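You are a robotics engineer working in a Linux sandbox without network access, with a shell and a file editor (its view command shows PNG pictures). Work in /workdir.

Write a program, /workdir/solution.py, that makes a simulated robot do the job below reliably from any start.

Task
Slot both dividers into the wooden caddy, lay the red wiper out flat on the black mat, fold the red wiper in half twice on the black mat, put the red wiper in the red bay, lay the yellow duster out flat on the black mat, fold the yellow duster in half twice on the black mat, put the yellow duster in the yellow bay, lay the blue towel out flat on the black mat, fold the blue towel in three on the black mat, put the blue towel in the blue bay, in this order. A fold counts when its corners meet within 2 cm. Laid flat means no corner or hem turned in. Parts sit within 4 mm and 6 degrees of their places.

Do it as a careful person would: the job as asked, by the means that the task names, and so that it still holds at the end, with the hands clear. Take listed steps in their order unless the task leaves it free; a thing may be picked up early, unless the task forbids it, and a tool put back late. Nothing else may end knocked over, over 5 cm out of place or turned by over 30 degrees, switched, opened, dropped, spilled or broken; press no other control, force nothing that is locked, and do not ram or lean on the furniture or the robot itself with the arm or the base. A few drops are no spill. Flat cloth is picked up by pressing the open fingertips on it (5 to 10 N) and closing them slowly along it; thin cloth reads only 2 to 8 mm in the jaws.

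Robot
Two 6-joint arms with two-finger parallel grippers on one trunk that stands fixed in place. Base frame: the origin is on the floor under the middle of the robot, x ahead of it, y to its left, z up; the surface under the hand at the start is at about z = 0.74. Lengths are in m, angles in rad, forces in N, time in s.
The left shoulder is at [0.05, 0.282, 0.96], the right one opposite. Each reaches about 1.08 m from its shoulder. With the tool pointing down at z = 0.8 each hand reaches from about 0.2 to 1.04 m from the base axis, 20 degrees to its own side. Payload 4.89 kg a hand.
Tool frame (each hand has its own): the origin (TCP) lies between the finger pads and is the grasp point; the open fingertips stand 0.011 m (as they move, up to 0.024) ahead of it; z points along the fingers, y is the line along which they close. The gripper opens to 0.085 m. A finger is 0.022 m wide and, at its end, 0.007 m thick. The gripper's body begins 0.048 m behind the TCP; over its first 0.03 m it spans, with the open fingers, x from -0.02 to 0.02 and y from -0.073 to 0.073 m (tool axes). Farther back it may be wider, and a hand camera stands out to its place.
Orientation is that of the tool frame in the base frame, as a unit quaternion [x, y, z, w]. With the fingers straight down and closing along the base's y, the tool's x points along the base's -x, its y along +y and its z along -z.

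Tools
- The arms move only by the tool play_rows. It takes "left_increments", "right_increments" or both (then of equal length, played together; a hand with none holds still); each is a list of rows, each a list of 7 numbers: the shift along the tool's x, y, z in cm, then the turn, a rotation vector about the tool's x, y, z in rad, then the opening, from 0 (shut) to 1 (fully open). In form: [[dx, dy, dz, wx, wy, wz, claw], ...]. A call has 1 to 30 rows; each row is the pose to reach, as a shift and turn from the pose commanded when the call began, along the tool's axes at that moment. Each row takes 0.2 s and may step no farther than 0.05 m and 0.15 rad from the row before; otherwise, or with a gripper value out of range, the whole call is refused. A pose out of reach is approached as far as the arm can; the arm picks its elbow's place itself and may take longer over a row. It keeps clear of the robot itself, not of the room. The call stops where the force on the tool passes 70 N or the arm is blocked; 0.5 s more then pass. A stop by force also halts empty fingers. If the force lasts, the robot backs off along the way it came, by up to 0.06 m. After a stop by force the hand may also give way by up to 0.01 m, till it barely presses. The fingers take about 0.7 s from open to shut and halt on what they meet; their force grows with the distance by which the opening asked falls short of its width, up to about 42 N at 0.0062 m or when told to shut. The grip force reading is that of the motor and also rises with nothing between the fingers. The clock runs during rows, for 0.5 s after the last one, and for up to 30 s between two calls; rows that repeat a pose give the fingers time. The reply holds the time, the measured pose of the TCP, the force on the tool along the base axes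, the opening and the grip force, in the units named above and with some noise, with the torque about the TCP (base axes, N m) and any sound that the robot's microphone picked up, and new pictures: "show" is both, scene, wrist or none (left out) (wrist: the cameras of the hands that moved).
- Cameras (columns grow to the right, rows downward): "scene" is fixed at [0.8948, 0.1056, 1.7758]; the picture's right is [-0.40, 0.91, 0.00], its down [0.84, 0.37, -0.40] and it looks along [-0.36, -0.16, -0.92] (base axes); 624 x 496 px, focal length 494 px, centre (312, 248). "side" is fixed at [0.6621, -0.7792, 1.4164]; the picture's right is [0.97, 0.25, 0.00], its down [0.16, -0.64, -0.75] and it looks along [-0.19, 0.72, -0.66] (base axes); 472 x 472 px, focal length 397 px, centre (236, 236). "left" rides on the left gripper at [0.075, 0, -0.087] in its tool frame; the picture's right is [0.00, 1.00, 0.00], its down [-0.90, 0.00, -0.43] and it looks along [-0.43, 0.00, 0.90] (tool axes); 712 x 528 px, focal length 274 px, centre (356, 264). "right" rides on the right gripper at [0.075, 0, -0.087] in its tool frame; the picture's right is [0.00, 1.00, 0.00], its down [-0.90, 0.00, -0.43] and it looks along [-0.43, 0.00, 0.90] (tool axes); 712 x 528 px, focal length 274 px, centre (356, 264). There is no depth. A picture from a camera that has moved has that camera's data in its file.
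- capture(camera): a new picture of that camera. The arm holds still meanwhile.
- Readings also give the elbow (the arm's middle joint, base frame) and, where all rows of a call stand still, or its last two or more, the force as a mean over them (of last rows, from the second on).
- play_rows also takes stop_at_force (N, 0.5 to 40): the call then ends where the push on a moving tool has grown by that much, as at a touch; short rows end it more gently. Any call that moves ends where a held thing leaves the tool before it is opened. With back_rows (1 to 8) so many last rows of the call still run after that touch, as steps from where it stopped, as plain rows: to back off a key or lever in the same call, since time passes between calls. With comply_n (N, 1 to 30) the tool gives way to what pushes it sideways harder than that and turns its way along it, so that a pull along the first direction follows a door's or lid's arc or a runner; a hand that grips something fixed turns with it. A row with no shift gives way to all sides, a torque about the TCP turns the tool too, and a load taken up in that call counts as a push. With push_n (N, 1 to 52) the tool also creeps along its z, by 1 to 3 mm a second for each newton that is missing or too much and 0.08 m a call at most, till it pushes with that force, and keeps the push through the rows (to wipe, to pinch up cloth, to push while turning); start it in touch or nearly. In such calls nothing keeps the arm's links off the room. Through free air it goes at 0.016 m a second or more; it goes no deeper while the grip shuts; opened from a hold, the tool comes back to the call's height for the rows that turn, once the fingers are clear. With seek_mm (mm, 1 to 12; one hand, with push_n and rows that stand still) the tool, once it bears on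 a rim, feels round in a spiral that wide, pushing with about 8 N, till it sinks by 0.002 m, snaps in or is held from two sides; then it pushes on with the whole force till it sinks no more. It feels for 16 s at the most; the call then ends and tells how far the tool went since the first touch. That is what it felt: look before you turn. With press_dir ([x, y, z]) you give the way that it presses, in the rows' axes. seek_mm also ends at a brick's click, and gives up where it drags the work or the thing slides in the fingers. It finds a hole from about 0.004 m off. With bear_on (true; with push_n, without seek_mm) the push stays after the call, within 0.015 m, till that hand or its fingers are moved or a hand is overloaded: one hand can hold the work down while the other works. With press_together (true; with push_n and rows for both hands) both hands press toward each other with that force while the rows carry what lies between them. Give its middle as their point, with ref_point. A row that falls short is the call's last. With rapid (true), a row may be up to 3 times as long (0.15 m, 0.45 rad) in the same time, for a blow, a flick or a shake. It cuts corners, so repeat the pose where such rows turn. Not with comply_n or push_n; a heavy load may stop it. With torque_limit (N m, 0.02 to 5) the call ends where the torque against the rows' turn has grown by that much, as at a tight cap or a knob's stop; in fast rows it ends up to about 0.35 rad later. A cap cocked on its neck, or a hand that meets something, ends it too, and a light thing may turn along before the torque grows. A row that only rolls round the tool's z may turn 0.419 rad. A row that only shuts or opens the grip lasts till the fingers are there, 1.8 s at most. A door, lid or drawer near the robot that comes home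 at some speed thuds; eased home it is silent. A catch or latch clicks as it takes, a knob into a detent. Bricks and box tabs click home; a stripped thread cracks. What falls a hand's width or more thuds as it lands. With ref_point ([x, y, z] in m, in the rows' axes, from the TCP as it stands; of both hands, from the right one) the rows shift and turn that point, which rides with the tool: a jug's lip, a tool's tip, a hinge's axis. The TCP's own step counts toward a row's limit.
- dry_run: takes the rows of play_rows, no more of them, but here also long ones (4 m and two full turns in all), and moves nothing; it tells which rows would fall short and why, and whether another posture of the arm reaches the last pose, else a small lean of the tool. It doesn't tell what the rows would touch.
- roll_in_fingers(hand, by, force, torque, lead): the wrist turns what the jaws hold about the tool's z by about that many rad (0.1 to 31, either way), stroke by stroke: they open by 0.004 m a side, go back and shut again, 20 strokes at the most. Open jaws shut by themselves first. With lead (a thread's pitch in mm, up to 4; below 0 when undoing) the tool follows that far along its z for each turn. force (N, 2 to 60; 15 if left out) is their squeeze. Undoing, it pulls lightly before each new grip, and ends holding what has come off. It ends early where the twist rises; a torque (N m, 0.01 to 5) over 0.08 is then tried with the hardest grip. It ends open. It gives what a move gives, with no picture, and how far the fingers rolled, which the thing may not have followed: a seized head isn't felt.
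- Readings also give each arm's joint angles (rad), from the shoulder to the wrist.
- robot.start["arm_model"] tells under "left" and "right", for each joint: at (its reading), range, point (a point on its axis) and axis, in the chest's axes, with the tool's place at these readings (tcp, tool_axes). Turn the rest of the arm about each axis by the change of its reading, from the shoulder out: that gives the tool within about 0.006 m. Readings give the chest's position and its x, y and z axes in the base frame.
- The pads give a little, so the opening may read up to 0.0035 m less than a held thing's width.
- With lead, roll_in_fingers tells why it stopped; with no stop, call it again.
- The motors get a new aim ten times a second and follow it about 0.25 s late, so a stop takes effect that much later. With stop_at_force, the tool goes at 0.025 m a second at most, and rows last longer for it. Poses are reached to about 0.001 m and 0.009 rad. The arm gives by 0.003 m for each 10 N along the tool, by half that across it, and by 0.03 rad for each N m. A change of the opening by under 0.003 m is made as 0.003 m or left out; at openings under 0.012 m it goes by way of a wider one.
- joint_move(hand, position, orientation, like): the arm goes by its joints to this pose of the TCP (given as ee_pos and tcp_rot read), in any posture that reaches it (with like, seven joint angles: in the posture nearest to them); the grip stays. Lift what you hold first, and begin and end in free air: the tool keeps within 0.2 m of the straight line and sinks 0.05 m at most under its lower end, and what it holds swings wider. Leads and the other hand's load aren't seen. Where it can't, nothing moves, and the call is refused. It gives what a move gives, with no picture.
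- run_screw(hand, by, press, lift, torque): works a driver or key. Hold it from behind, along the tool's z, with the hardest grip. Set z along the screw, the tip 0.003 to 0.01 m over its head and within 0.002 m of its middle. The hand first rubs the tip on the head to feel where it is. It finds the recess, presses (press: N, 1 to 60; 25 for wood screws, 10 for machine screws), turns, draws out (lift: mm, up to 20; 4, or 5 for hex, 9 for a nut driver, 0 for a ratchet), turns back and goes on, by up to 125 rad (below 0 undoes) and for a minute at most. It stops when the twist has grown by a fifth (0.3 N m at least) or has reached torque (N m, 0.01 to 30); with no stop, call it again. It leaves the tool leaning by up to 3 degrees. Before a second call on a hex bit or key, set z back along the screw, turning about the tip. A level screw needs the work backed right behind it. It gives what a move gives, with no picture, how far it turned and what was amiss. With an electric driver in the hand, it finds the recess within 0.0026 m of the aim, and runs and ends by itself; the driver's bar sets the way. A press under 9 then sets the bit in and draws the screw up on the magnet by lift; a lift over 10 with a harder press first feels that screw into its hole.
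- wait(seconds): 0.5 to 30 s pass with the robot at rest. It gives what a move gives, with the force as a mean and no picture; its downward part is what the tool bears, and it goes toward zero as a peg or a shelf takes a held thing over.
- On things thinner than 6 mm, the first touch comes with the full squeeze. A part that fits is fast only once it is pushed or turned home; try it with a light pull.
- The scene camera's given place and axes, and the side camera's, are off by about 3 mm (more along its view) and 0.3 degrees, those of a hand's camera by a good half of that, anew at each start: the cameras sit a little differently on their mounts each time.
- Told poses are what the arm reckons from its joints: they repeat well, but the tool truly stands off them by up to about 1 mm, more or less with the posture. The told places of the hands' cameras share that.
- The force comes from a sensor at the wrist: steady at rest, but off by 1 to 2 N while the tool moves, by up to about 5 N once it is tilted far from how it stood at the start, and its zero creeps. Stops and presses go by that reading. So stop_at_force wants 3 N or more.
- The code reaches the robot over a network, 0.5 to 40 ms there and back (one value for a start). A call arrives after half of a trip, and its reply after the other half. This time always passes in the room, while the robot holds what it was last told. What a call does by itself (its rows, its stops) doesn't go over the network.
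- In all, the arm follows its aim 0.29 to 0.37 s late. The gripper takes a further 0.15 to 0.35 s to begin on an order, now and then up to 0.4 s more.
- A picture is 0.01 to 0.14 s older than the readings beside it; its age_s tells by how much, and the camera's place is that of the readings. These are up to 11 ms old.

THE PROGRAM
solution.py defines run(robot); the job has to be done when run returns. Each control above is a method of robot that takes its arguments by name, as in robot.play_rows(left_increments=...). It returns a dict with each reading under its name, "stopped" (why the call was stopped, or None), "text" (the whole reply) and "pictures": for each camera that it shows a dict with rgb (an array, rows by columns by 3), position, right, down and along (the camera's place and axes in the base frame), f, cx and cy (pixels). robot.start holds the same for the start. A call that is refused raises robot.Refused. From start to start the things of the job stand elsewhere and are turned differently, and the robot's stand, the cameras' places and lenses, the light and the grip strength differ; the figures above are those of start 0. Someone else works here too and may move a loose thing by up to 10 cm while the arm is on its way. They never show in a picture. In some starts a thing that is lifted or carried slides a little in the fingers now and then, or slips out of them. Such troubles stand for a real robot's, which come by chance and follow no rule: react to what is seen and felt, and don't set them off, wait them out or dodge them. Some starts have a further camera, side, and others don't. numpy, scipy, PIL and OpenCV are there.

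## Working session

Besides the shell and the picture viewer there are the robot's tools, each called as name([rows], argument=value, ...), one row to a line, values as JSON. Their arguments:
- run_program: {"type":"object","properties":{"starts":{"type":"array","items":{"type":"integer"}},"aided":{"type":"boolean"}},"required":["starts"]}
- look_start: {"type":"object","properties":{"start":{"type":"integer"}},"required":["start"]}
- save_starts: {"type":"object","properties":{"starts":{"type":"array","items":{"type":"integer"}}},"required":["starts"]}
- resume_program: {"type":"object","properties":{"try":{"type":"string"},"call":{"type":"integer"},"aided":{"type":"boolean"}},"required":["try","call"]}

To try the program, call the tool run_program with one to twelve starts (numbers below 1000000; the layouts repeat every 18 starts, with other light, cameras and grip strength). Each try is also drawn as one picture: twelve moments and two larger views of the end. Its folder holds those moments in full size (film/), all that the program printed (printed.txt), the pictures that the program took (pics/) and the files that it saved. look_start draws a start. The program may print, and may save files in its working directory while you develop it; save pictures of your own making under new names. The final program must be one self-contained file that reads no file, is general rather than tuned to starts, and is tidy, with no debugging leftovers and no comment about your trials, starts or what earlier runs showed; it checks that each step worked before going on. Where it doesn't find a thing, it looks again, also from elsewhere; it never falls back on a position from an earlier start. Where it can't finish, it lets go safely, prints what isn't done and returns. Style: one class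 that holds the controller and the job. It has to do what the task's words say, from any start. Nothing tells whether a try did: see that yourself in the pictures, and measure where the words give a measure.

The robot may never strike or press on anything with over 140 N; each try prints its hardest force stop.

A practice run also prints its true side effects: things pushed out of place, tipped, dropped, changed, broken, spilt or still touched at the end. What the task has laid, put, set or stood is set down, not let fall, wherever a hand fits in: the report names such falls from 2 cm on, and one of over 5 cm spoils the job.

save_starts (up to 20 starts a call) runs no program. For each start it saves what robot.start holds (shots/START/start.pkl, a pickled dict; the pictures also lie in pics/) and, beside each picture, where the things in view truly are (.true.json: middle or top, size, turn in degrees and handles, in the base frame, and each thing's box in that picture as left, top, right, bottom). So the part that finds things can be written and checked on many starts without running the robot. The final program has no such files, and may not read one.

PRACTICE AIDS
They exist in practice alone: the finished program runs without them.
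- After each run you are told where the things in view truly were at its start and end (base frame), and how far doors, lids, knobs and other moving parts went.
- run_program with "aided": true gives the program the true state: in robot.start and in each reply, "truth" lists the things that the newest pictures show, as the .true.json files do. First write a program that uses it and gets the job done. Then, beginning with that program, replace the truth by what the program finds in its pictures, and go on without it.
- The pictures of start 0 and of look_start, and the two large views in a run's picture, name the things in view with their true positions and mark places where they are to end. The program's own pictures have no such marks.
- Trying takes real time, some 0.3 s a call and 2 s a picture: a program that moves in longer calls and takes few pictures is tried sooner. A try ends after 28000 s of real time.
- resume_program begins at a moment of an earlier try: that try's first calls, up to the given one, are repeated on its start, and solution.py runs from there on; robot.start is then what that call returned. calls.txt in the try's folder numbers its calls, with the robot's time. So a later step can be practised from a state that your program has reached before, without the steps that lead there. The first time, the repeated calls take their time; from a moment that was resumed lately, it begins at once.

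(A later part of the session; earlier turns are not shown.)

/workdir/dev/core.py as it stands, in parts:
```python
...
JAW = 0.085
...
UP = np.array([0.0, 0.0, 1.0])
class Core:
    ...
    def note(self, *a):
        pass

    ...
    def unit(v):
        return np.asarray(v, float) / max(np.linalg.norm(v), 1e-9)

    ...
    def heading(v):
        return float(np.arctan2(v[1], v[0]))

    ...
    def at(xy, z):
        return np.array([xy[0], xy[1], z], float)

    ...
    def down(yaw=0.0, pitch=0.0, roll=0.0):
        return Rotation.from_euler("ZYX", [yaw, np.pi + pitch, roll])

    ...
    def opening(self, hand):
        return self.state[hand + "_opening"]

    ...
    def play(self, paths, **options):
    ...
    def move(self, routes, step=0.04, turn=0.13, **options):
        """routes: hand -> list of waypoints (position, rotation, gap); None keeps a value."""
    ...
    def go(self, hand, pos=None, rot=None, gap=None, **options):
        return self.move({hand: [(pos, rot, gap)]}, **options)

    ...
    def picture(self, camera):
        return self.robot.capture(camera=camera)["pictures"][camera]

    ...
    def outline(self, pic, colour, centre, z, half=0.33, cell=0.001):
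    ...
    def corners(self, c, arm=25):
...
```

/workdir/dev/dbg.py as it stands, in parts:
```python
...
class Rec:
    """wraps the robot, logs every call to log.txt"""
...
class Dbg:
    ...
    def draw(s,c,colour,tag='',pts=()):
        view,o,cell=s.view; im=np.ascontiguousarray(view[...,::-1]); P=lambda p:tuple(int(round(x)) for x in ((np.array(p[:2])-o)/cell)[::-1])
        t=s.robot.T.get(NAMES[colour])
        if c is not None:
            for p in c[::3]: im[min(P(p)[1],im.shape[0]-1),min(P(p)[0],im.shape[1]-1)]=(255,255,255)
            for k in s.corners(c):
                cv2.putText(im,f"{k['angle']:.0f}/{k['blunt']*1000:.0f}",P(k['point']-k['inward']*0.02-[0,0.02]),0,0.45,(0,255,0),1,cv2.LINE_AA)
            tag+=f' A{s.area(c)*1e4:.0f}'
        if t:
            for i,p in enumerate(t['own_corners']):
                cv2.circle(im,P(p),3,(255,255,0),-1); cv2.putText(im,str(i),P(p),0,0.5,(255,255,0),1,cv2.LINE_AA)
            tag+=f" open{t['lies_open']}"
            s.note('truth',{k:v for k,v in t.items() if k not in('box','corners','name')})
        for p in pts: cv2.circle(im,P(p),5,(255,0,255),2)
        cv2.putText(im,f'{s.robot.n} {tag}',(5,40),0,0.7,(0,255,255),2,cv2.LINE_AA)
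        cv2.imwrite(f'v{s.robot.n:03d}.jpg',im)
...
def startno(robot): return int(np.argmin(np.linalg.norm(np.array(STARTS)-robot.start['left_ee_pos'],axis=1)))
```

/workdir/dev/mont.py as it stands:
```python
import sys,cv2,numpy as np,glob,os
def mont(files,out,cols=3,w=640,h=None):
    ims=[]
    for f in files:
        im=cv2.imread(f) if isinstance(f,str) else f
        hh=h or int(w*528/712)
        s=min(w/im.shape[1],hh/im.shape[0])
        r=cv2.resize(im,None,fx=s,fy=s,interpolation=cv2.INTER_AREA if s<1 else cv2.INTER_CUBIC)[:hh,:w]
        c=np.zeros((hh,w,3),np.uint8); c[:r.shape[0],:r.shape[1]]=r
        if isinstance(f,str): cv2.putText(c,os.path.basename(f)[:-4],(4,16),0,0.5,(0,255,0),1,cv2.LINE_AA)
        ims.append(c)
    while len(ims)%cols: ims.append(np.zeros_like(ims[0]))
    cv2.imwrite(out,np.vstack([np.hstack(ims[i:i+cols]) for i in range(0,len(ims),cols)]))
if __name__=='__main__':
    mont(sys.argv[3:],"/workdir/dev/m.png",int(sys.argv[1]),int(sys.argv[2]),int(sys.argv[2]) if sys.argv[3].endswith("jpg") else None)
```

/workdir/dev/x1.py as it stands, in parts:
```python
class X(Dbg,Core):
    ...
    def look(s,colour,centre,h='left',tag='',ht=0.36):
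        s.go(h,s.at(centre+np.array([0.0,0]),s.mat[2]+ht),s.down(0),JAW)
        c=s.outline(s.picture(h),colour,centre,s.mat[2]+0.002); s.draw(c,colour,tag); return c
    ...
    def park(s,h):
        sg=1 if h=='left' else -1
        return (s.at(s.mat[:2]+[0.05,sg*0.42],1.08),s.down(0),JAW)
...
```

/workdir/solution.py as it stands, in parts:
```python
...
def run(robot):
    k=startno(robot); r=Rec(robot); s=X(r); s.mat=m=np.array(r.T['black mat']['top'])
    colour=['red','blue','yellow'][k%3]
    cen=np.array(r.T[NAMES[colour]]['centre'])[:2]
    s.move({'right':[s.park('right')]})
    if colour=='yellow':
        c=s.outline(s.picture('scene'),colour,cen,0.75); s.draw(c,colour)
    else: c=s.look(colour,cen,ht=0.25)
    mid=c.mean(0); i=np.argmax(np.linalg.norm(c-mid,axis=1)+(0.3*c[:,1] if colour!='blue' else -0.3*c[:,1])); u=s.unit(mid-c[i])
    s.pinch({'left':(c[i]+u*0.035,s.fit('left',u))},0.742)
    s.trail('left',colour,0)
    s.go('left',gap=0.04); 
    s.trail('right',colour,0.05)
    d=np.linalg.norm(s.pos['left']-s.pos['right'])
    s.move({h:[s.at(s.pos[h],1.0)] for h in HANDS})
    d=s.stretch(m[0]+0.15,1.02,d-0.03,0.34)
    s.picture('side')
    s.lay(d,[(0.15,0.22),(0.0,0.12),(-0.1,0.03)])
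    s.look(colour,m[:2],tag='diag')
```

View /workdir/dev/m.png

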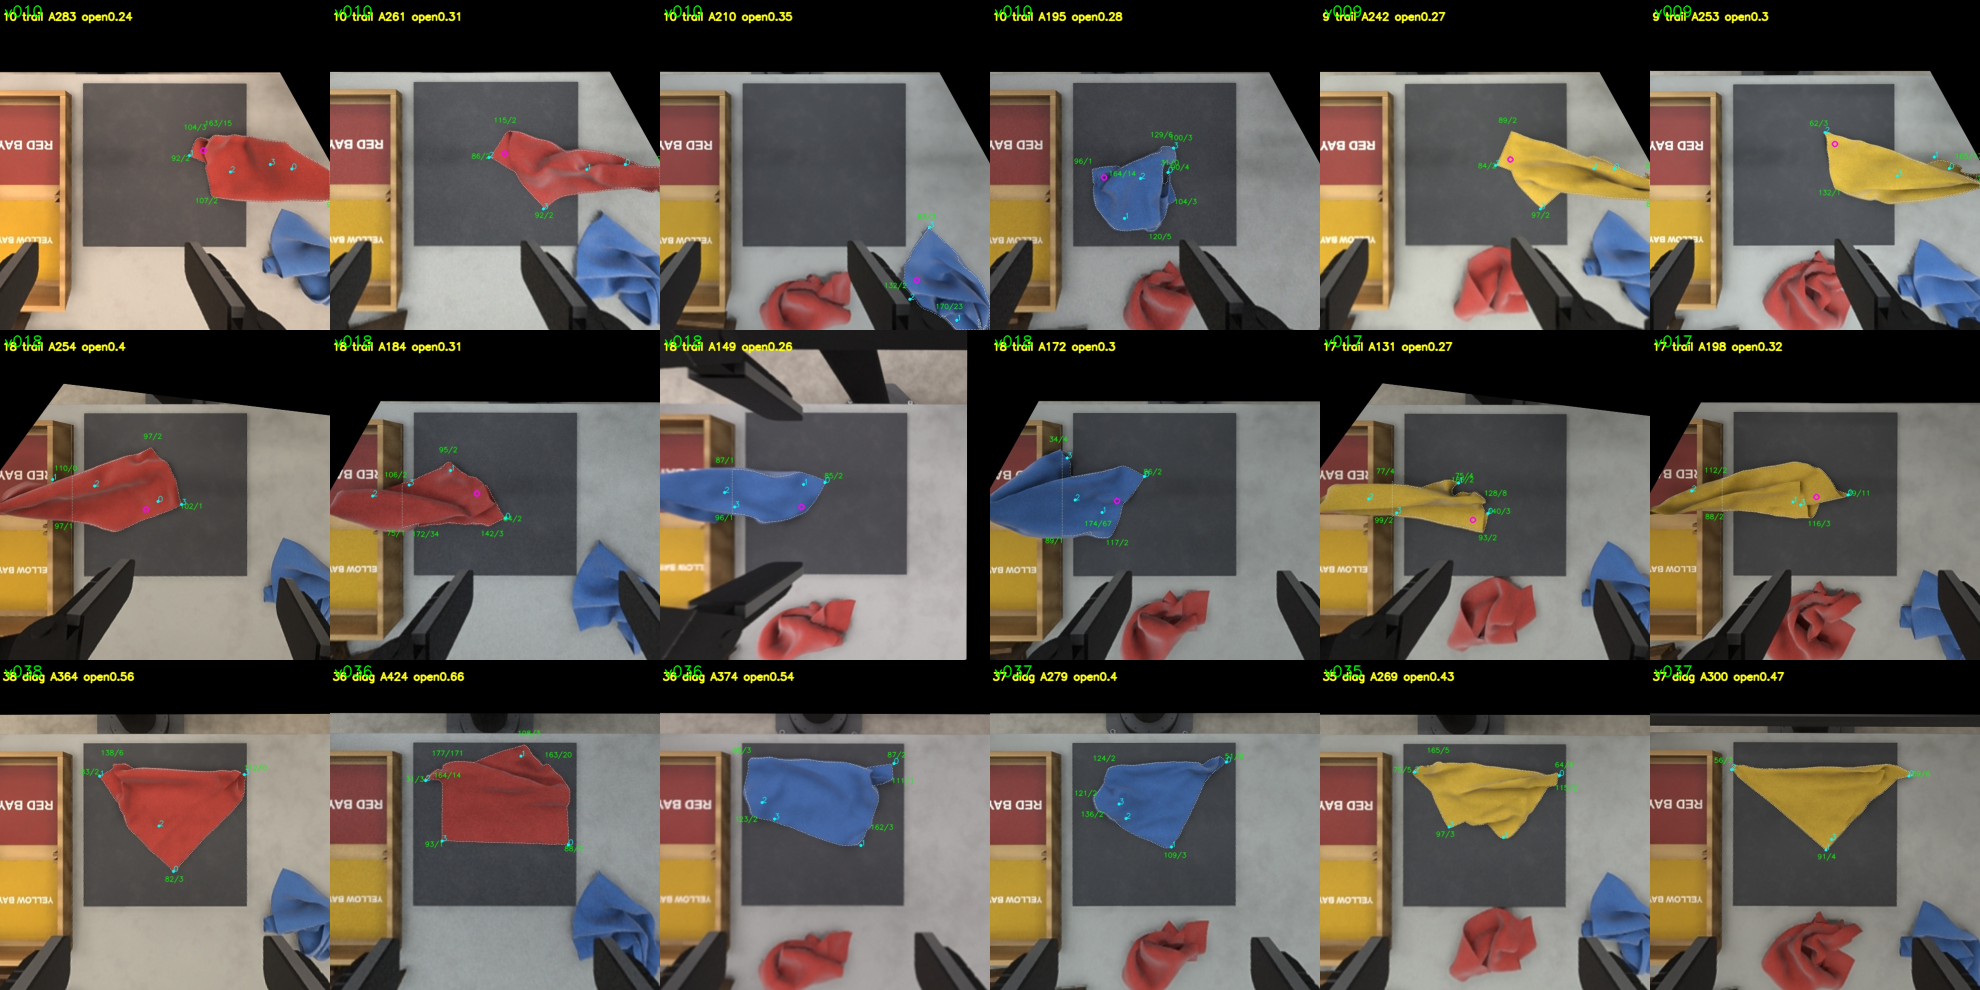

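```bash
cd /workdir; for s in 1 4 5 14; do echo $s; grep -A2 push_n runs/005_start$s/log.txt | grep -v '^--' | sed 's/j6 [-0-9.]*//g; s/\[0\.[0-9]*, [-0-9.]*, /[/g' | cut -c1-130 | head -6; done; python3 dev/mont.py 6 330 $(for s in 0 3 1 4 5 14; do ls runs/005_start$s/v*.jpg | head -1; done)
```

```text
1
#6 11.5 {'push_n': 7} | L [0.7661] F[-1.2, 0.4, 6.8] o0.0 g19.4 
#7 12.4  | L [0.7784] F[-0.7] o0.0 g19.2 
#8 18.1  | L [1.1546] F[-0.1, 0.3, 0.0] o0.0 g19.3  | R [1.0439] F[-0.2, -0.1, 0.1] o85.1 g0.0 
#13 32.8 {'push_n': 7} | R [0.7644] F[-0.9, -0.8, 7.5] o2.3 g23.7 
#14 33.7  | R [0.7755] F[0.2] o2.0 g24.1 
#15 35.2  | L [0.8644] F[-0.1, -0.3, 0.3] o40.0 g0.0 
4
#6 11.6 {'push_n': 7} | L [0.7657] F[-1.0, 0.0, 7.3] o0.6 g40.3 
#7 12.5  | L [0.7781] F[-0.6] o0.6 g39.7 
#8 17.5  | L [1.1536] F[-0.5] o0.0 g31.4  | R [1.0539] F[-0.1, 0.0, 0.0] o85.1 g0.1  STOP stopped in row 22 (left hand): the held 
#13 34.3 {'push_n': 7} | R [0.7721] F[-0.5, 1.3, 6.1] o3.8 g5.1 
#14 35.2  | R [0.7846] F[-0.5] o3.8 g4.9 
#15 36.7  | L [0.8638] F[0.4] o40.0 g0.0 
5
#5 15.0 {'push_n': 7} | L [0.767] F[-1.1, -0.2, 7.6] o6.1 g5.7 
#6 16.6  | L [0.7789] F[-0.4] o3.2 g39.0 
#7 19.3  | L [1.1342] F[-0.2] o3.2 g39.4  | R [1.0804] F[-0.1] o85.3 g0.0  TXT left hand out of reach, approached as far as the ar
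#12 35.3 {'push_n': 7} | R [0.7698] F[-0.6, -0.6, 8.2] o1.7 g38.7 
#13 36.2  | R [0.7815] F[-0.1, 0.1, -0.5] o1.7 g38.4 
#14 37.7  | L [0.8633] F[-0.6] o39.9 g0.0 
14
#5 14.4 {'push_n': 7} | L [0.7676] F[-0.6, 0.3, 7.0] o7.5 g8.7 
#6 15.8  | L [0.7792] F[-0.5, 0.4, 0.1] o2.9 g31.6 
#7 18.6  | L [1.1342] F[-1.2, 0.2, -0.4] o2.9 g31.9  | R [1.08] F[0.0] o85.3 g0.0  TXT left hand out of reach, approached as far a
#12 32.6 {'push_n': 7} | R [0.7698] F[7.3] o2.0 g31.5 
#13 33.5  | R [0.7817] F[1.0, 0.0, -0.5] o2.0 g32.3 
#14 34.7  | L [0.8637] F[-0.9, 0.4, 0.0] o39.7 g0.0 
```

View /workdir/dev/m.png

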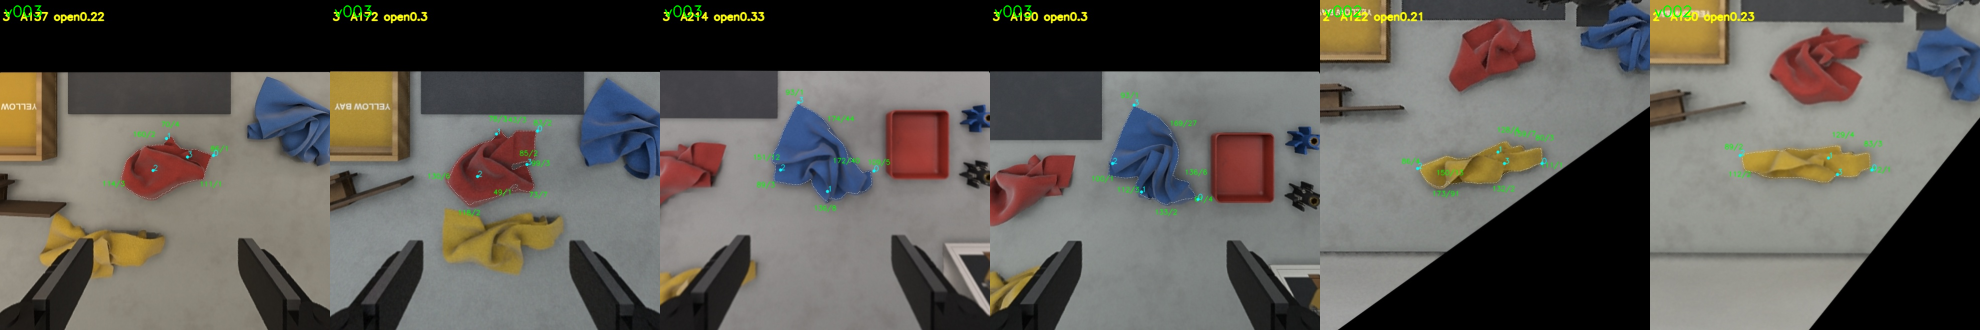

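```bash
cd /workdir; cat > dev/e5.py <<'EOF'
def run(robot):
    k=startno(robot); r=Rec(robot); s=X(r); s.mat=m=np.array(r.T['black mat']['top'])
    rng=np.random.default_rng(k); h='left'; z=0.74
    t=r.T['blue towel']; home=np.array(t['own_corners'][3])[:2]+[-0.04,0]
    sets=[(g,ins,F,n) for g,ins in((0.025,0.022),(0.035,0.03),(0.05,0.038)) for F in(5,10) for n in(1,6)]
    rng.shuffle(sets)
    for gap,ins,F,n in sets:
        s.go(h,s.at(home+[0.03,0],0.88),s.down(0),JAW)
        c=s.outline(s.picture(h),'blue',home+[0.06,0],0.742,half=0.2)
        tc=np.array(r.T['blue towel']['own_corners'][3])
        kk=min(s.corners(c),key=lambda q:np.linalg.norm(q['point']-tc[:2]))
        p=kk['point']+kk['inward']*ins; y=s.heading(kk['inward'])
        s.move({h:[(s.at(p,z+0.07),s.down(y),gap),s.at(p,z+0.031)]})
        s.go(h,s.at(p,z+0.005),step=0.004,stop_at_force=4); z0=s.pos[h][2]
        s.play({h:[(s.pos[h],s.rot[h],g) for g in [gap,gap,*np.linspace(gap,0,n+1)[1:],0]]},push_n=F); z1=s.pos[h][2]; o1=s.opening(h)
        pic=s.picture(h)
        s.go(h,s.pos[h]+UP*0.03)
        s.move({h:[(s.at(home+[ins,0],z+0.06),s.down(0)),s.at(home+[ins,0],z+0.03)]}); o2=s.opening(h)
        s.note('RES',gap,ins,F,n,'ang',int(kk['angle']),'z',z0,z1,'o',o1,o2)
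        im=pic['rgb'][200:400,256:456,::-1].copy(); cv2.putText(im,f'{gap*1000:.0f} F{F} n{n} o{o2*1000:.1f}',(3,15),0,0.5,(0,255,255),1,cv2.LINE_AA); cv2.imwrite(f'p{gap}_{F:02d}_{n}.jpg',im)
        s.go(h,gap=0.04); s.go(h,s.pos[h]+UP*0.04)
EOF
cat dev/core.py dev/dbg.py dev/x1.py dev/e5.py > solution.py
```

```text
(no output)
```

run_program(starts=[1,4,5], aided=true)

```text
start 1: the program ran to its end; ended at 169 s after 120 calls; force stops 0; side effects: none; picture: runs/006_start1/film.png
truly, at the start (base frame, m): long divider middle [0.806, -0.235, 0.772], turned -95.0 degrees; short divider middle [0.766, -0.232, 0.772], turned -95.0 degrees; red wiper middle [0.73, -0.007, 0.757], its own corners [[0.682, 0.086, 0.741], [0.691, -0.011, 0.741], [0.792, -0.046, 0.741], [0.757, 0.059, 0.741]], 25% lying open; black mat top [0.462, 0.025, 0.744], turned -90.0 degrees; red bay top [0.422, -0.255, 0.746], turned -90.0 degrees; yellow duster middle [0.959, 0.036, 0.754], its own corners [[0.949, 0.148, 0.745], [0.959, 0.052, 0.741], [0.945, -0.09, 0.741], [1.03, 0.049, 0.741]], 26% lying open; yellow bay top [0.612, -0.255, 0.746], turned -90.0 degrees; blue towel middle [0.72, 0.284, 0.754], its own corners [[0.732, 0.382, 0.741], [0.773, 0.289, 0.741], [0.73, 0.195, 0.741], [0.595, 0.231, 0.741]], 33% lying open; blue bay top [0.517, -0.41, 0.746], turned -90.0 degrees; wooden caddy middle [0.517, -0.325, 0.762], turned -90.0 degrees; divider rest middle [0.786, -0.234, 0.752], turned -95.0 degrees
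truly, at the end (base frame, m): long divider middle [0.806, -0.235, 0.772], turned -95.0 degrees; short divider middle [0.766, -0.232, 0.772], turned -95.0 degrees; red wiper middle [0.73, -0.007, 0.757], its own corners [[0.682, 0.086, 0.741], [0.691, -0.011, 0.741], [0.792, -0.046, 0.741], [0.757, 0.059, 0.741]], 25% lying open; black mat top [0.462, 0.025, 0.744], turned -90.0 degrees; red bay top [0.422, -0.255, 0.746], turned -90.0 degrees; yellow duster middle [0.959, 0.036, 0.754], its own corners [[0.949, 0.148, 0.745], [0.959, 0.052, 0.741], [0.945, -0.09, 0.741], [1.03, 0.049, 0.741]], 26% lying open; yellow bay top [0.612, -0.255, 0.746], turned -90.0 degrees; blue towel middle [0.685, 0.258, 0.756], its own corners [[0.741, 0.388, 0.741], [0.774, 0.291, 0.741], [0.67, 0.142, 0.741], [0.557, 0.243, 0.743]], 41% lying open; blue bay top [0.517, -0.41, 0.746], turned -90.0 degrees; red scrap tray middle [0.677, 0.465, 0.756], turned -90.0 degrees; wooden caddy middle [0.517, -0.325, 0.762], turned -90.0 degrees; divider rest middle [0.786, -0.234, 0.752], turned -95.0 degrees; blue impeller middle [0.627, 0.59, 0.758], turned -78.0 degrees; cracked impeller middle [0.737, 0.59, 0.758], turned -90.0 degrees

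start 4: the program ran to its end; ended at 184 s after 120 calls; force stops 0; side effects: none; picture: runs/006_start4/film.png
truly, at the start (base frame, m): long divider middle [0.807, -0.296, 0.772], turned -84.0 degrees; short divider middle [0.767, -0.3, 0.772], turned -84.0 degrees; red wiper middle [0.713, 0.046, 0.756], its own corners [[0.658, 0.137, 0.741], [0.666, 0.048, 0.741], [0.756, 0.022, 0.741], [0.737, 0.111, 0.743]], 22% lying open; black mat top [0.462, 0.025, 0.744], turned -90.0 degrees; red bay top [0.422, -0.255, 0.746], turned -90.0 degrees; yellow duster middle [0.926, 0.032, 0.754], its own corners [[0.902, 0.147, 0.741], [0.901, 0.059, 0.741], [0.915, -0.089, 0.741], [1.004, 0.055, 0.741]], 30% lying open; yellow bay top [0.612, -0.255, 0.746], turned -90.0 degrees; blue towel middle [0.677, 0.297, 0.757], its own corners [[0.746, 0.383, 0.741], [0.731, 0.27, 0.741], [0.674, 0.212, 0.741], [0.557, 0.255, 0.741]], 30% lying open; blue bay top [0.517, -0.41, 0.746], turned -90.0 degrees; divider rest middle [0.787, -0.298, 0.752], turned -84.0 degrees; wooden caddy middle [0.517, -0.325, 0.762], turned -90.0 degrees; short stitching lock middle [0.672, -0.64, 0.748], turned -96.0 degrees; long stitching lock middle [0.802, -0.64, 0.748], turned -87.0 degrees; long stitching lock middle [0.672, -0.69, 0.748], turned -90.0 degrees; medium stitching lock middle [0.802, -0.69, 0.748], turned -93.0 degrees
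truly, at the end (base frame, m): long divider middle [0.807, -0.296, 0.772], turned -84.0 degrees; short divider middle [0.767, -0.3, 0.772], turned -84.0 degrees; red wiper middle [0.713, 0.046, 0.756], its own corners [[0.658, 0.137, 0.741], [0.666, 0.048, 0.741], [0.756, 0.022, 0.741], [0.737, 0.111, 0.743]], 22% lying open; black mat top [0.462, 0.025, 0.744], turned -90.0 degrees; red bay top [0.422, -0.255, 0.746], turned -90.0 degrees; yellow duster middle [0.926, 0.032, 0.754], its own corners [[0.902, 0.147, 0.741], [0.901, 0.059, 0.741], [0.915, -0.089, 0.741], [1.004, 0.055, 0.741]], 30% lying open; yellow bay top [0.612, -0.255, 0.746], turned -90.0 degrees; blue towel middle [0.628, 0.285, 0.752], its own corners [[0.674, 0.409, 0.741], [0.736, 0.266, 0.741], [0.64, 0.196, 0.741], [0.508, 0.256, 0.759]], 47% lying open; blue bay top [0.517, -0.41, 0.746], turned -90.0 degrees; red scrap tray middle [0.677, 0.465, 0.756], turned -90.0 degrees; divider rest middle [0.787, -0.298, 0.752], turned -84.0 degrees; blue impeller middle [0.627, 0.59, 0.758], turned -78.0 degrees; wooden caddy middle [0.517, -0.325, 0.762], turned -90.0 degrees; cracked impeller middle [0.737, 0.59, 0.758], turned -90.0 degrees; short stitching lock middle [0.672, -0.64, 0.748], turned -96.0 degrees; long stitching lock middle [0.802, -0.64, 0.748], turned -87.0 degrees

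start 5: the program ran to its end; ended at 183 s after 120 calls; force stops 0; side effects: none; picture: runs/006_start5/film.png
truly, at the start (base frame, m): long divider middle [0.761, -0.22, 0.772], turned -88.0 degrees; short divider middle [0.721, -0.221, 0.772], turned -88.0 degrees; red wiper middle [0.653, 0.142, 0.754], its own corners [[0.596, 0.221, 0.741], [0.612, 0.161, 0.741], [0.692, 0.138, 0.763], [0.605, 0.202, 0.748]], 25% lying open; black mat top [0.412, 0.125, 0.744], turned -90.0 degrees; red bay top [0.372, -0.155, 0.746], turned -90.0 degrees; yellow duster middle [0.87, 0.131, 0.754], its own corners [[0.867, 0.245, 0.743], [0.844, 0.157, 0.74], [0.877, -0.004, 0.741], [0.867, 0.17, 0.76]], 21% lying open; yellow bay top [0.562, -0.155, 0.746], turned -90.0 degrees; blue towel middle [0.619, 0.416, 0.759], its own corners [[0.63, 0.484, 0.744], [0.669, 0.4, 0.741], [0.603, 0.33, 0.741], [0.506, 0.376, 0.741]], 27% lying open; blue bay top [0.467, -0.31, 0.746], turned -90.0 degrees; divider rest middle [0.741, -0.221, 0.752], turned -88.0 degrees; wooden caddy middle [0.467, -0.225, 0.762], turned -90.0 degrees; red scrap tray middle [0.627, 0.565, 0.756], turned -90.0 degrees
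truly, at the end (base frame, m): long divider middle [0.761, -0.22, 0.772], turned -88.0 degrees; short divider middle [0.721, -0.221, 0.772], turned -88.0 degrees; red wiper middle [0.653, 0.142, 0.754], its own corners [[0.596, 0.221, 0.741], [0.612, 0.161, 0.741], [0.692, 0.138, 0.763], [0.605, 0.202, 0.748]], 25% lying open; black mat top [0.412, 0.125, 0.744], turned -90.0 degrees; red bay top [0.372, -0.155, 0.746], turned -90.0 degrees; yellow duster middle [0.87, 0.131, 0.754], its own corners [[0.867, 0.245, 0.743], [0.844, 0.157, 0.74], [0.877, -0.004, 0.741], [0.867, 0.17, 0.76]], 21% lying open; yellow bay top [0.562, -0.155, 0.746], turned -90.0 degrees; blue towel middle [0.58, 0.402, 0.753], its own corners [[0.614, 0.497, 0.741], [0.636, 0.404, 0.741], [0.578, 0.273, 0.741], [0.461, 0.374, 0.754]], 40% lying open; blue bay top [0.467, -0.31, 0.746], turned -90.0 degrees; red scrap tray middle [0.627, 0.565, 0.756], turned -90.0 degrees; divider rest middle [0.741, -0.221, 0.752], turned -88.0 degrees; blue impeller middle [0.577, 0.69, 0.758], turned -78.0 degrees; wooden caddy middle [0.467, -0.225, 0.762], turned -90.0 degrees; cracked impeller middle [0.687, 0.69, 0.758], turned -90.0 degrees
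```

```bash
cd /workdir; grep -h RES runs/006*/log.txt | sort -k3,3n -k5,5n -k6,6n | cut -c9-; python3 -c "
import glob,cv2,sys
sys.path.insert(0,'dev')
from mont import mont
mont([cv2.imread(f) for f in sorted(glob.glob('runs/006*/p0*.jpg'))],'dev/m.png',12,165,165)"
```

```text
0.025 0.022 5 1 ang 71 z 0.7663 0.7663 o 0.0029 0.0023
0.025 0.022 5 1 ang 78 z 0.7654 0.7654 o 0.0016 0.0013
0.025 0.022 5 1 ang 83 z 0.7674 0.767 o 0.0008 0.0
0.025 0.022 5 6 ang 79 z 0.7658 0.766 o 0.0017 0.0017
0.025 0.022 5 6 ang 83 z 0.7664 0.7666 o 0.0023 0.0023
0.025 0.022 5 6 ang 93 z 0.7657 0.7655 o 0.0 0.0
0.025 0.022 10 1 ang 72 z 0.7661 0.7661 o 0.0 0.0
0.025 0.022 10 1 ang 75 z 0.7658 0.7655 o 0.0021 0.0021
0.025 0.022 10 1 ang 98 z 0.7656 0.7655 o 0.0016 0.0
0.025 0.022 10 6 ang 35 z 0.7657 0.765 o 0.0023 0.0023
0.025 0.022 10 6 ang 79 z 0.7657 0.7658 o 0.0021 0.0021
0.025 0.022 10 6 ang 99 z 0.7656 0.7655 o 0.0 0.0
0.035 0.03 5 1 ang 59 z 0.7655 0.7663 o 0.0016 0.0016
0.035 0.03 5 1 ang 75 z 0.7653 0.7666 o 0.0032 0.0027
0.035 0.03 5 1 ang 77 z 0.7656 0.7666 o 0.0088 0.0085
0.035 0.03 5 6 ang 76 z 0.7654 0.7663 o 0.0023 0.002
0.035 0.03 5 6 ang 81 z 0.7647 0.7657 o 0.0016 0.0016
0.035 0.03 5 6 ang 90 z 0.7658 0.767 o 0.0071 0.0061
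0.035 0.03 10 1 ang 64 z 0.7655 0.766 o 0.0026 0.0019
0.035 0.03 10 1 ang 65 z 0.7656 0.7663 o 0.0059 0.0029
0.035 0.03 10 1 ang 78 z 0.7666 0.7671 o 0.004 0.0036
0.035 0.03 10 6 ang 100 z 0.7663 0.7673 o 0.0032 0.0032
0.035 0.03 10 6 ang 60 z 0.765 0.7658 o 0.008 0.008
0.035 0.03 10 6 ang 76 z 0.7655 0.7664 o 0.0023 0.0023
0.05 0.038 5 1 ang 80 z 0.7639 0.7675 o 0.0036 0.0032
0.05 0.038 5 1 ang 81 z 0.7625 0.7658 o 0.0032 0.0032
0.05 0.038 5 1 ang 92 z 0.7633 0.7664 o 0.0023 0.0023
0.05 0.038 5 6 ang 91 z 0.7632 0.7663 o 0.0023 0.0023
0.05 0.038 5 6 ang 92 z 0.7627 0.7658 o 0.0021 0.0021
0.05 0.038 5 6 ang 99 z 0.7626 0.7657 o 0.0029 0.0026
0.05 0.038 10 1 ang 81 z 0.7626 0.7658 o 0.008 0.008
0.05 0.038 10 1 ang 85 z 0.7661 0.7665 o 0.0029 0.0029
0.05 0.038 10 1 ang 94 z 0.7646 0.7675 o 0.0036 0.0032
0.05 0.038 10 6 ang 78 z 0.763 0.7661 o 0.0029 0.0029
0.05 0.038 10 6 ang 80 z 0.7633 0.7665 o 0.0095 0.0095
0.05 0.038 10 6 ang 83 z 0.7627 0.7655 o 0.0027 0.0027
```

View /workdir/dev/m.png

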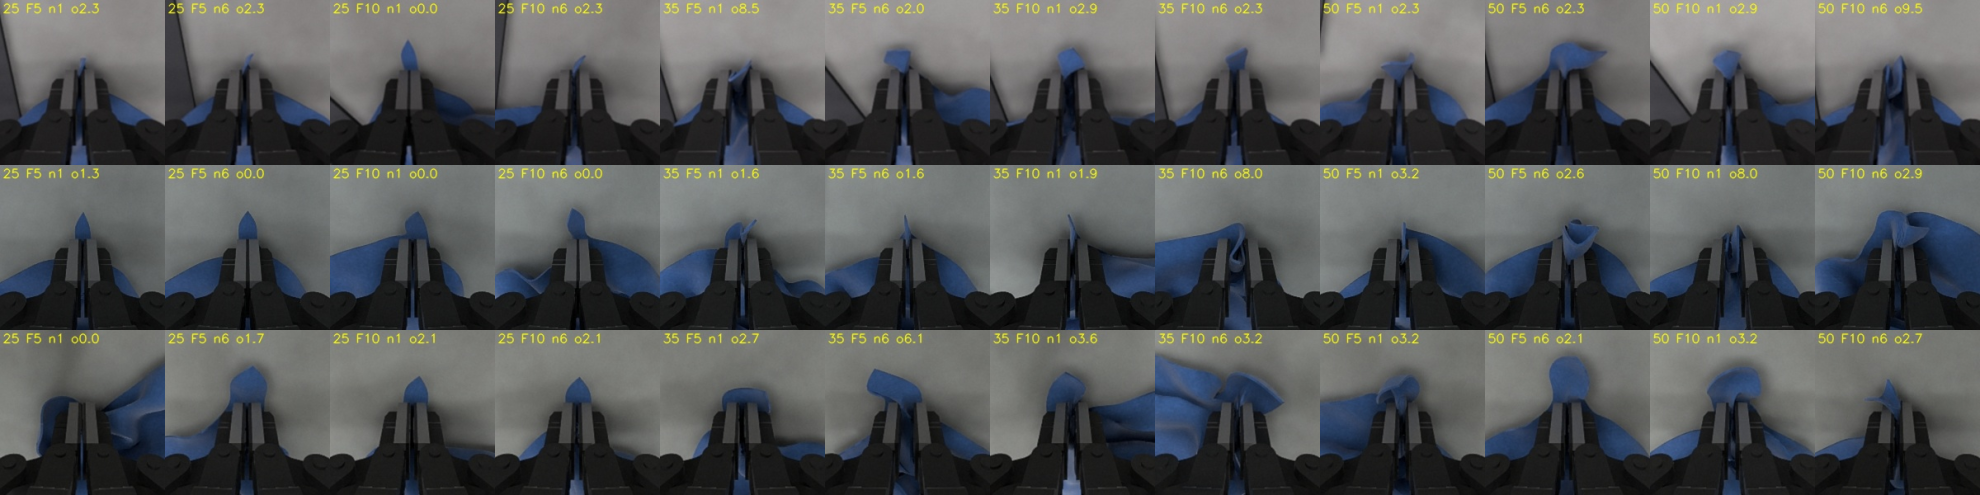

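```bash
cd /workdir; cat >> dev/x1.py <<'EOF'
    def tip(s,xy,z,yaw,pitch=0.0,gap=None):
        R=s.down(yaw,pitch)
        return (s.at(xy,z+0.011*abs(np.sin(pitch)))-R.apply([0,0,0.024]),R,gap)
    def pinch2(s,grips,z,gap=0.045,F=6,n=5):
        """grips: hand -> (xy, yaw, pitch, shift)"""
        s.move({h:[s.tip(p,z+0.06,y,t,gap),s.tip(p,z+0.004,y,t)] for h,(p,y,t,_) in grips.items()})
        o={}
        h0=list(grips)[0]
        if grips[h0][2]: o['press_dir']=s.rot[h0].inv().apply(-UP).tolist()
        s.play({h:[(s.pos[h]+s.at(g[3],0)*f,s.rot[h],gap*(1-f)) for f in [0,0,0,0,*np.linspace(0,1,n+1)[1:],1]] for h,g in grips.items()},push_n=F,**o)
    def rect(s,c):
        ks=s.corners(c); m=c.mean(0)
        return {(a,b):max(ks,key=lambda k:(k['point']-m)@[a,b])['point'] for a in(-1,1) for b in(-1,1)}
    def grab_edge(s,pl,pr,inn,a=0.031,b=0.016,pitch=0,yaw=None,gap=0.045):
        e=s.unit(pl-pr); nrm=np.array([e[1],-e[0]]); y=s.heading(nrm) if yaw is None else yaw; nrm=nrm*inn
        s.pinch2({'left':(pl-e*a+nrm*b,y,pitch,-e*gap/2),'right':(pr+e*a+nrm*b,y,pitch,e*gap/2)},s.mat[2],gap)
        return np.linalg.norm(pl-pr)-2*a-gap
    def sweep(s,d,path,step=0.025,y0=0):
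        m=s.mat
        s.move({h:[s.tip(m[:2]+[p[0],y0+sg*d/2],m[2]+p[1],0,p[2] if len(p)>2 else 0) for p in path] for h,sg in(('left',1),('right',-1))},step=step)
    def release(s,gap=0.045,back=(0,0,0.08)):
        s.play({h:[(s.pos[h]+np.array([0,sg*gap/2*f,0]),s.rot[h],gap*f) for f in(0.3,0.6,1,1)] for h,sg in(('left',1),('right',-1))})
        s.picture('left')
        s.move({h:[s.pos[h]+back,s.at(s.pos[h]+back,0.9)]+([s.park(h)] if h=='right' else []) for h,sg in(('left',1),('right',-1))})
EOF
cat > dev/e6.py <<'EOF'
def run(robot):
    r=Rec(robot); s=X(r); s.picture('left'); s.mat=m=np.array(r.T['black mat']['top'])
    colour='red'
    q=s.rect(s.look(colour,m[:2]))
    d=s.grab_edge(q[1,1],q[1,-1],-1); s.picture('left')
    s.sweep(d,[(0,0.15),(-0.15,0.28)]); s.picture('side')
    s.sweep(d,[(-0.14,0.245),(-0.06,0.2),(0.11,0.02),(0.12,0.003)]); s.picture('side')
    s.release()
    q=s.rect(s.look(colour,m[:2]))
    d=s.grab_edge(q[-1,1],q[-1,-1],1); s.picture('left')
    s.sweep(d,[(-0.05,0.15),(0.16,0.28)]); s.picture('side')
    s.sweep(d,[(0.15,0.245),(0.07,0.2),(-0.10,0.02),(-0.11,0.003)]); s.picture('side')
    s.release()
    q=s.rect(s.look(colour,m[:2]))
EOF
cat dev/core.py dev/dbg.py dev/x1.py dev/e6.py > solution.py
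cat > dev/show.py <<'EOF'
import sys,glob,os,re,pickle,cv2,numpy as np
sys.path.insert(0,'/workdir/dev')
from mont import mont
# show.py run cols width [from to] [kinds]
run=sorted(glob.glob('/workdir/runs/'+sys.argv[1]))[-1]
lo,hi=(int(sys.argv[4]),int(sys.argv[5])) if len(sys.argv)>5 else (0,9999)
only=sys.argv[6] if len(sys.argv)>6 else ''
ims=[]
for f in sorted(glob.glob(run+'/c*.pkl')):
    n=int(re.search(r'/c(\d+)_',f).group(1))
    if not lo<=n<=hi: continue
    v=f'{run}/v{n:03d}.jpg'
    if os.path.exists(v) and only!='raw': ims.append(cv2.imread(v)[90:-90,90:-90].copy())
    elif only!='v': ims.append(cv2.imdecode(pickle.load(open(f,'rb'))['pic']['rgb'],1)[...,::-1].copy())
    else: continue
    h,w=ims[-1].shape[:2]
    if w>h and only!='raw': ims[-1]=ims[-1][:,(w-h)//2:(w+h)//2].copy()
    cv2.putText(ims[-1],os.path.basename(f)[1:-4],(5,25),0,0.8,(0,255,0),2,cv2.LINE_AA)
mont(ims,'/workdir/dev/m.png',int(sys.argv[2]),int(sys.argv[3]),int(sys.argv[3]) if only!='raw' else None)
EOF
```

```text
(no output)
```

resume_program(try="005_start3", call=36, aided=true)

```text
start 3: the program ran to its end; ended at 126 s after 27 calls; force stops 0; side effects: none; picture: runs/007_start3/film.png
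truly, at the start (base frame, m): long divider middle [0.759, -0.328, 0.772], turned -72.0 degrees; short divider middle [0.721, -0.34, 0.772], turned -72.0 degrees; red wiper middle [0.678, 0.01, 0.754], its own corners [[0.61, 0.095, 0.741], [0.616, 0.013, 0.741], [0.701, -0.025, 0.741], [0.677, 0.074, 0.745]], 30% lying open; black mat top [0.412, 0.025, 0.744], turned -90.0 degrees; red bay top [0.372, -0.255, 0.746], turned -90.0 degrees; yellow duster middle [0.821, 0.035, 0.753], its own corners [[0.815, 0.149, 0.743], [0.803, 0.058, 0.74], [0.768, -0.093, 0.741], [0.904, 0.06, 0.741]], 32% lying open; yellow bay top [0.562, -0.255, 0.746], turned -90.0 degrees; blue towel middle [0.629, 0.283, 0.758], its own corners [[0.653, 0.384, 0.741], [0.683, 0.272, 0.741], [0.654, 0.191, 0.741], [0.504, 0.235, 0.741]], 33% lying open; blue bay top [0.467, -0.41, 0.746], turned -90.0 degrees; wooden caddy middle [0.467, -0.325, 0.762], turned -90.0 degrees; divider rest middle [0.74, -0.334, 0.752], turned -72.0 degrees; red scrap tray middle [0.627, 0.465, 0.756], turned -90.0 degrees
truly, at the end (base frame, m): long divider middle [0.759, -0.328, 0.772], turned -72.0 degrees; short divider middle [0.721, -0.34, 0.772], turned -72.0 degrees; red wiper middle [0.398, 0.027, 0.751], its own corners [[0.515, 0.151, 0.745], [0.339, 0.075, 0.753], [0.306, -0.081, 0.745], [0.498, -0.097, 0.745]], 72% lying open; black mat top [0.412, 0.025, 0.744], turned -90.0 degrees; red bay top [0.372, -0.255, 0.746], turned -90.0 degrees; yellow duster middle [0.821, 0.035, 0.753], its own corners [[0.815, 0.149, 0.743], [0.803, 0.058, 0.74], [0.768, -0.093, 0.741], [0.904, 0.06, 0.741]], 32% lying open; yellow bay top [0.562, -0.255, 0.746], turned -90.0 degrees; blue towel middle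 [0.629, 0.283, 0.758], its own corners [[0.653, 0.384, 0.741], [0.683, 0.272, 0.741], [0.654, 0.191, 0.741], [0.504, 0.235, 0.741]], 33% lying open; blue bay top [0.467, -0.41, 0.746], turned -90.0 degrees; wooden caddy middle [0.467, -0.325, 0.762], turned -90.0 degrees; divider rest middle [0.74, -0.334, 0.752], turned -72.0 degrees; short stitching lock middle [0.622, -0.64, 0.748], turned -96.0 degrees
```

```bash
cd /workdir; python3 dev/show.py '007*' 6 330; grep -E 'push_n|truth|TXT|STOP' runs/007*/log.txt | cut -c1-260
```

```text
  * truth {'centre': [0.348, 0.034, 0.75], 'top_z': 0.77, 'own_corners': [[0.452, 0.172, 0.747], [0.274, 0.077, 0.752], [0.323, -0.114, 0.763], [0.444, -0.081, 0.745]], 'lies_open': 0.66}
#5 93.5 {'push_n': 6} | L [0.4331, 0.1184, 0.7693] F[0.7, 0.9, 8.2] o9.1 g28.7 j6 0.365 | R [0.4284, -0.0251, 0.7694] F[0.3, 0.6, 5.3] o2.4 g28.9 j6 0.609
  * truth {'centre': [0.43, 0.021, 0.75], 'top_z': 0.772, 'own_corners': [[0.549, 0.143, 0.745], [0.324, 0.096, 0.746], [0.353, -0.112, 0.745], [0.537, -0.076, 0.745]], 'lies_open': 0.81}
#17 115.3 {'push_n': 6} | L [0.3388, 0.0575, 0.7711] F[-2.8, 24.6, 7.4] o3.5 g5.3 j6 0.775 | R [0.3608, -0.0589, 0.7697] F[3.5, -25.8, 7.1] o7.7 g16.3 j6 0.387
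#19 117.1  | L [0.3546, 0.0752, 0.8676] F[-2.1, 48.5, -13.6] o3.2 g3.5 j6 0.614 | R [0.3623, -0.0417, 0.861] F[2.3, -47.2, 13.9] o6.3 g13.2 j6 0.508 TXT right hand out of reach, approached as far as the arm can: row 5 (row 5: the arm would meet the other arm; 
#21 118.7  | L [0.3689, 0.0754, 0.8771] F[-15.2, 49.7, -19.9] o2.4 g29.2 j6 0.571 | R [0.3714, -0.0407, 0.8678] F[15.8, -49.1, 20.1] o6.6 g14.4 j6 0.515 TXT right hand out of reach, approached as far as the arm can: row 1 (row 1: the arm would meet the other a
  * truth {'centre': [0.398, 0.027, 0.751], 'top_z': 0.773, 'own_corners': [[0.515, 0.151, 0.745], [0.339, 0.075, 0.753], [0.306, -0.081, 0.745], [0.498, -0.097, 0.745]], 'lies_open': 0.72}
```

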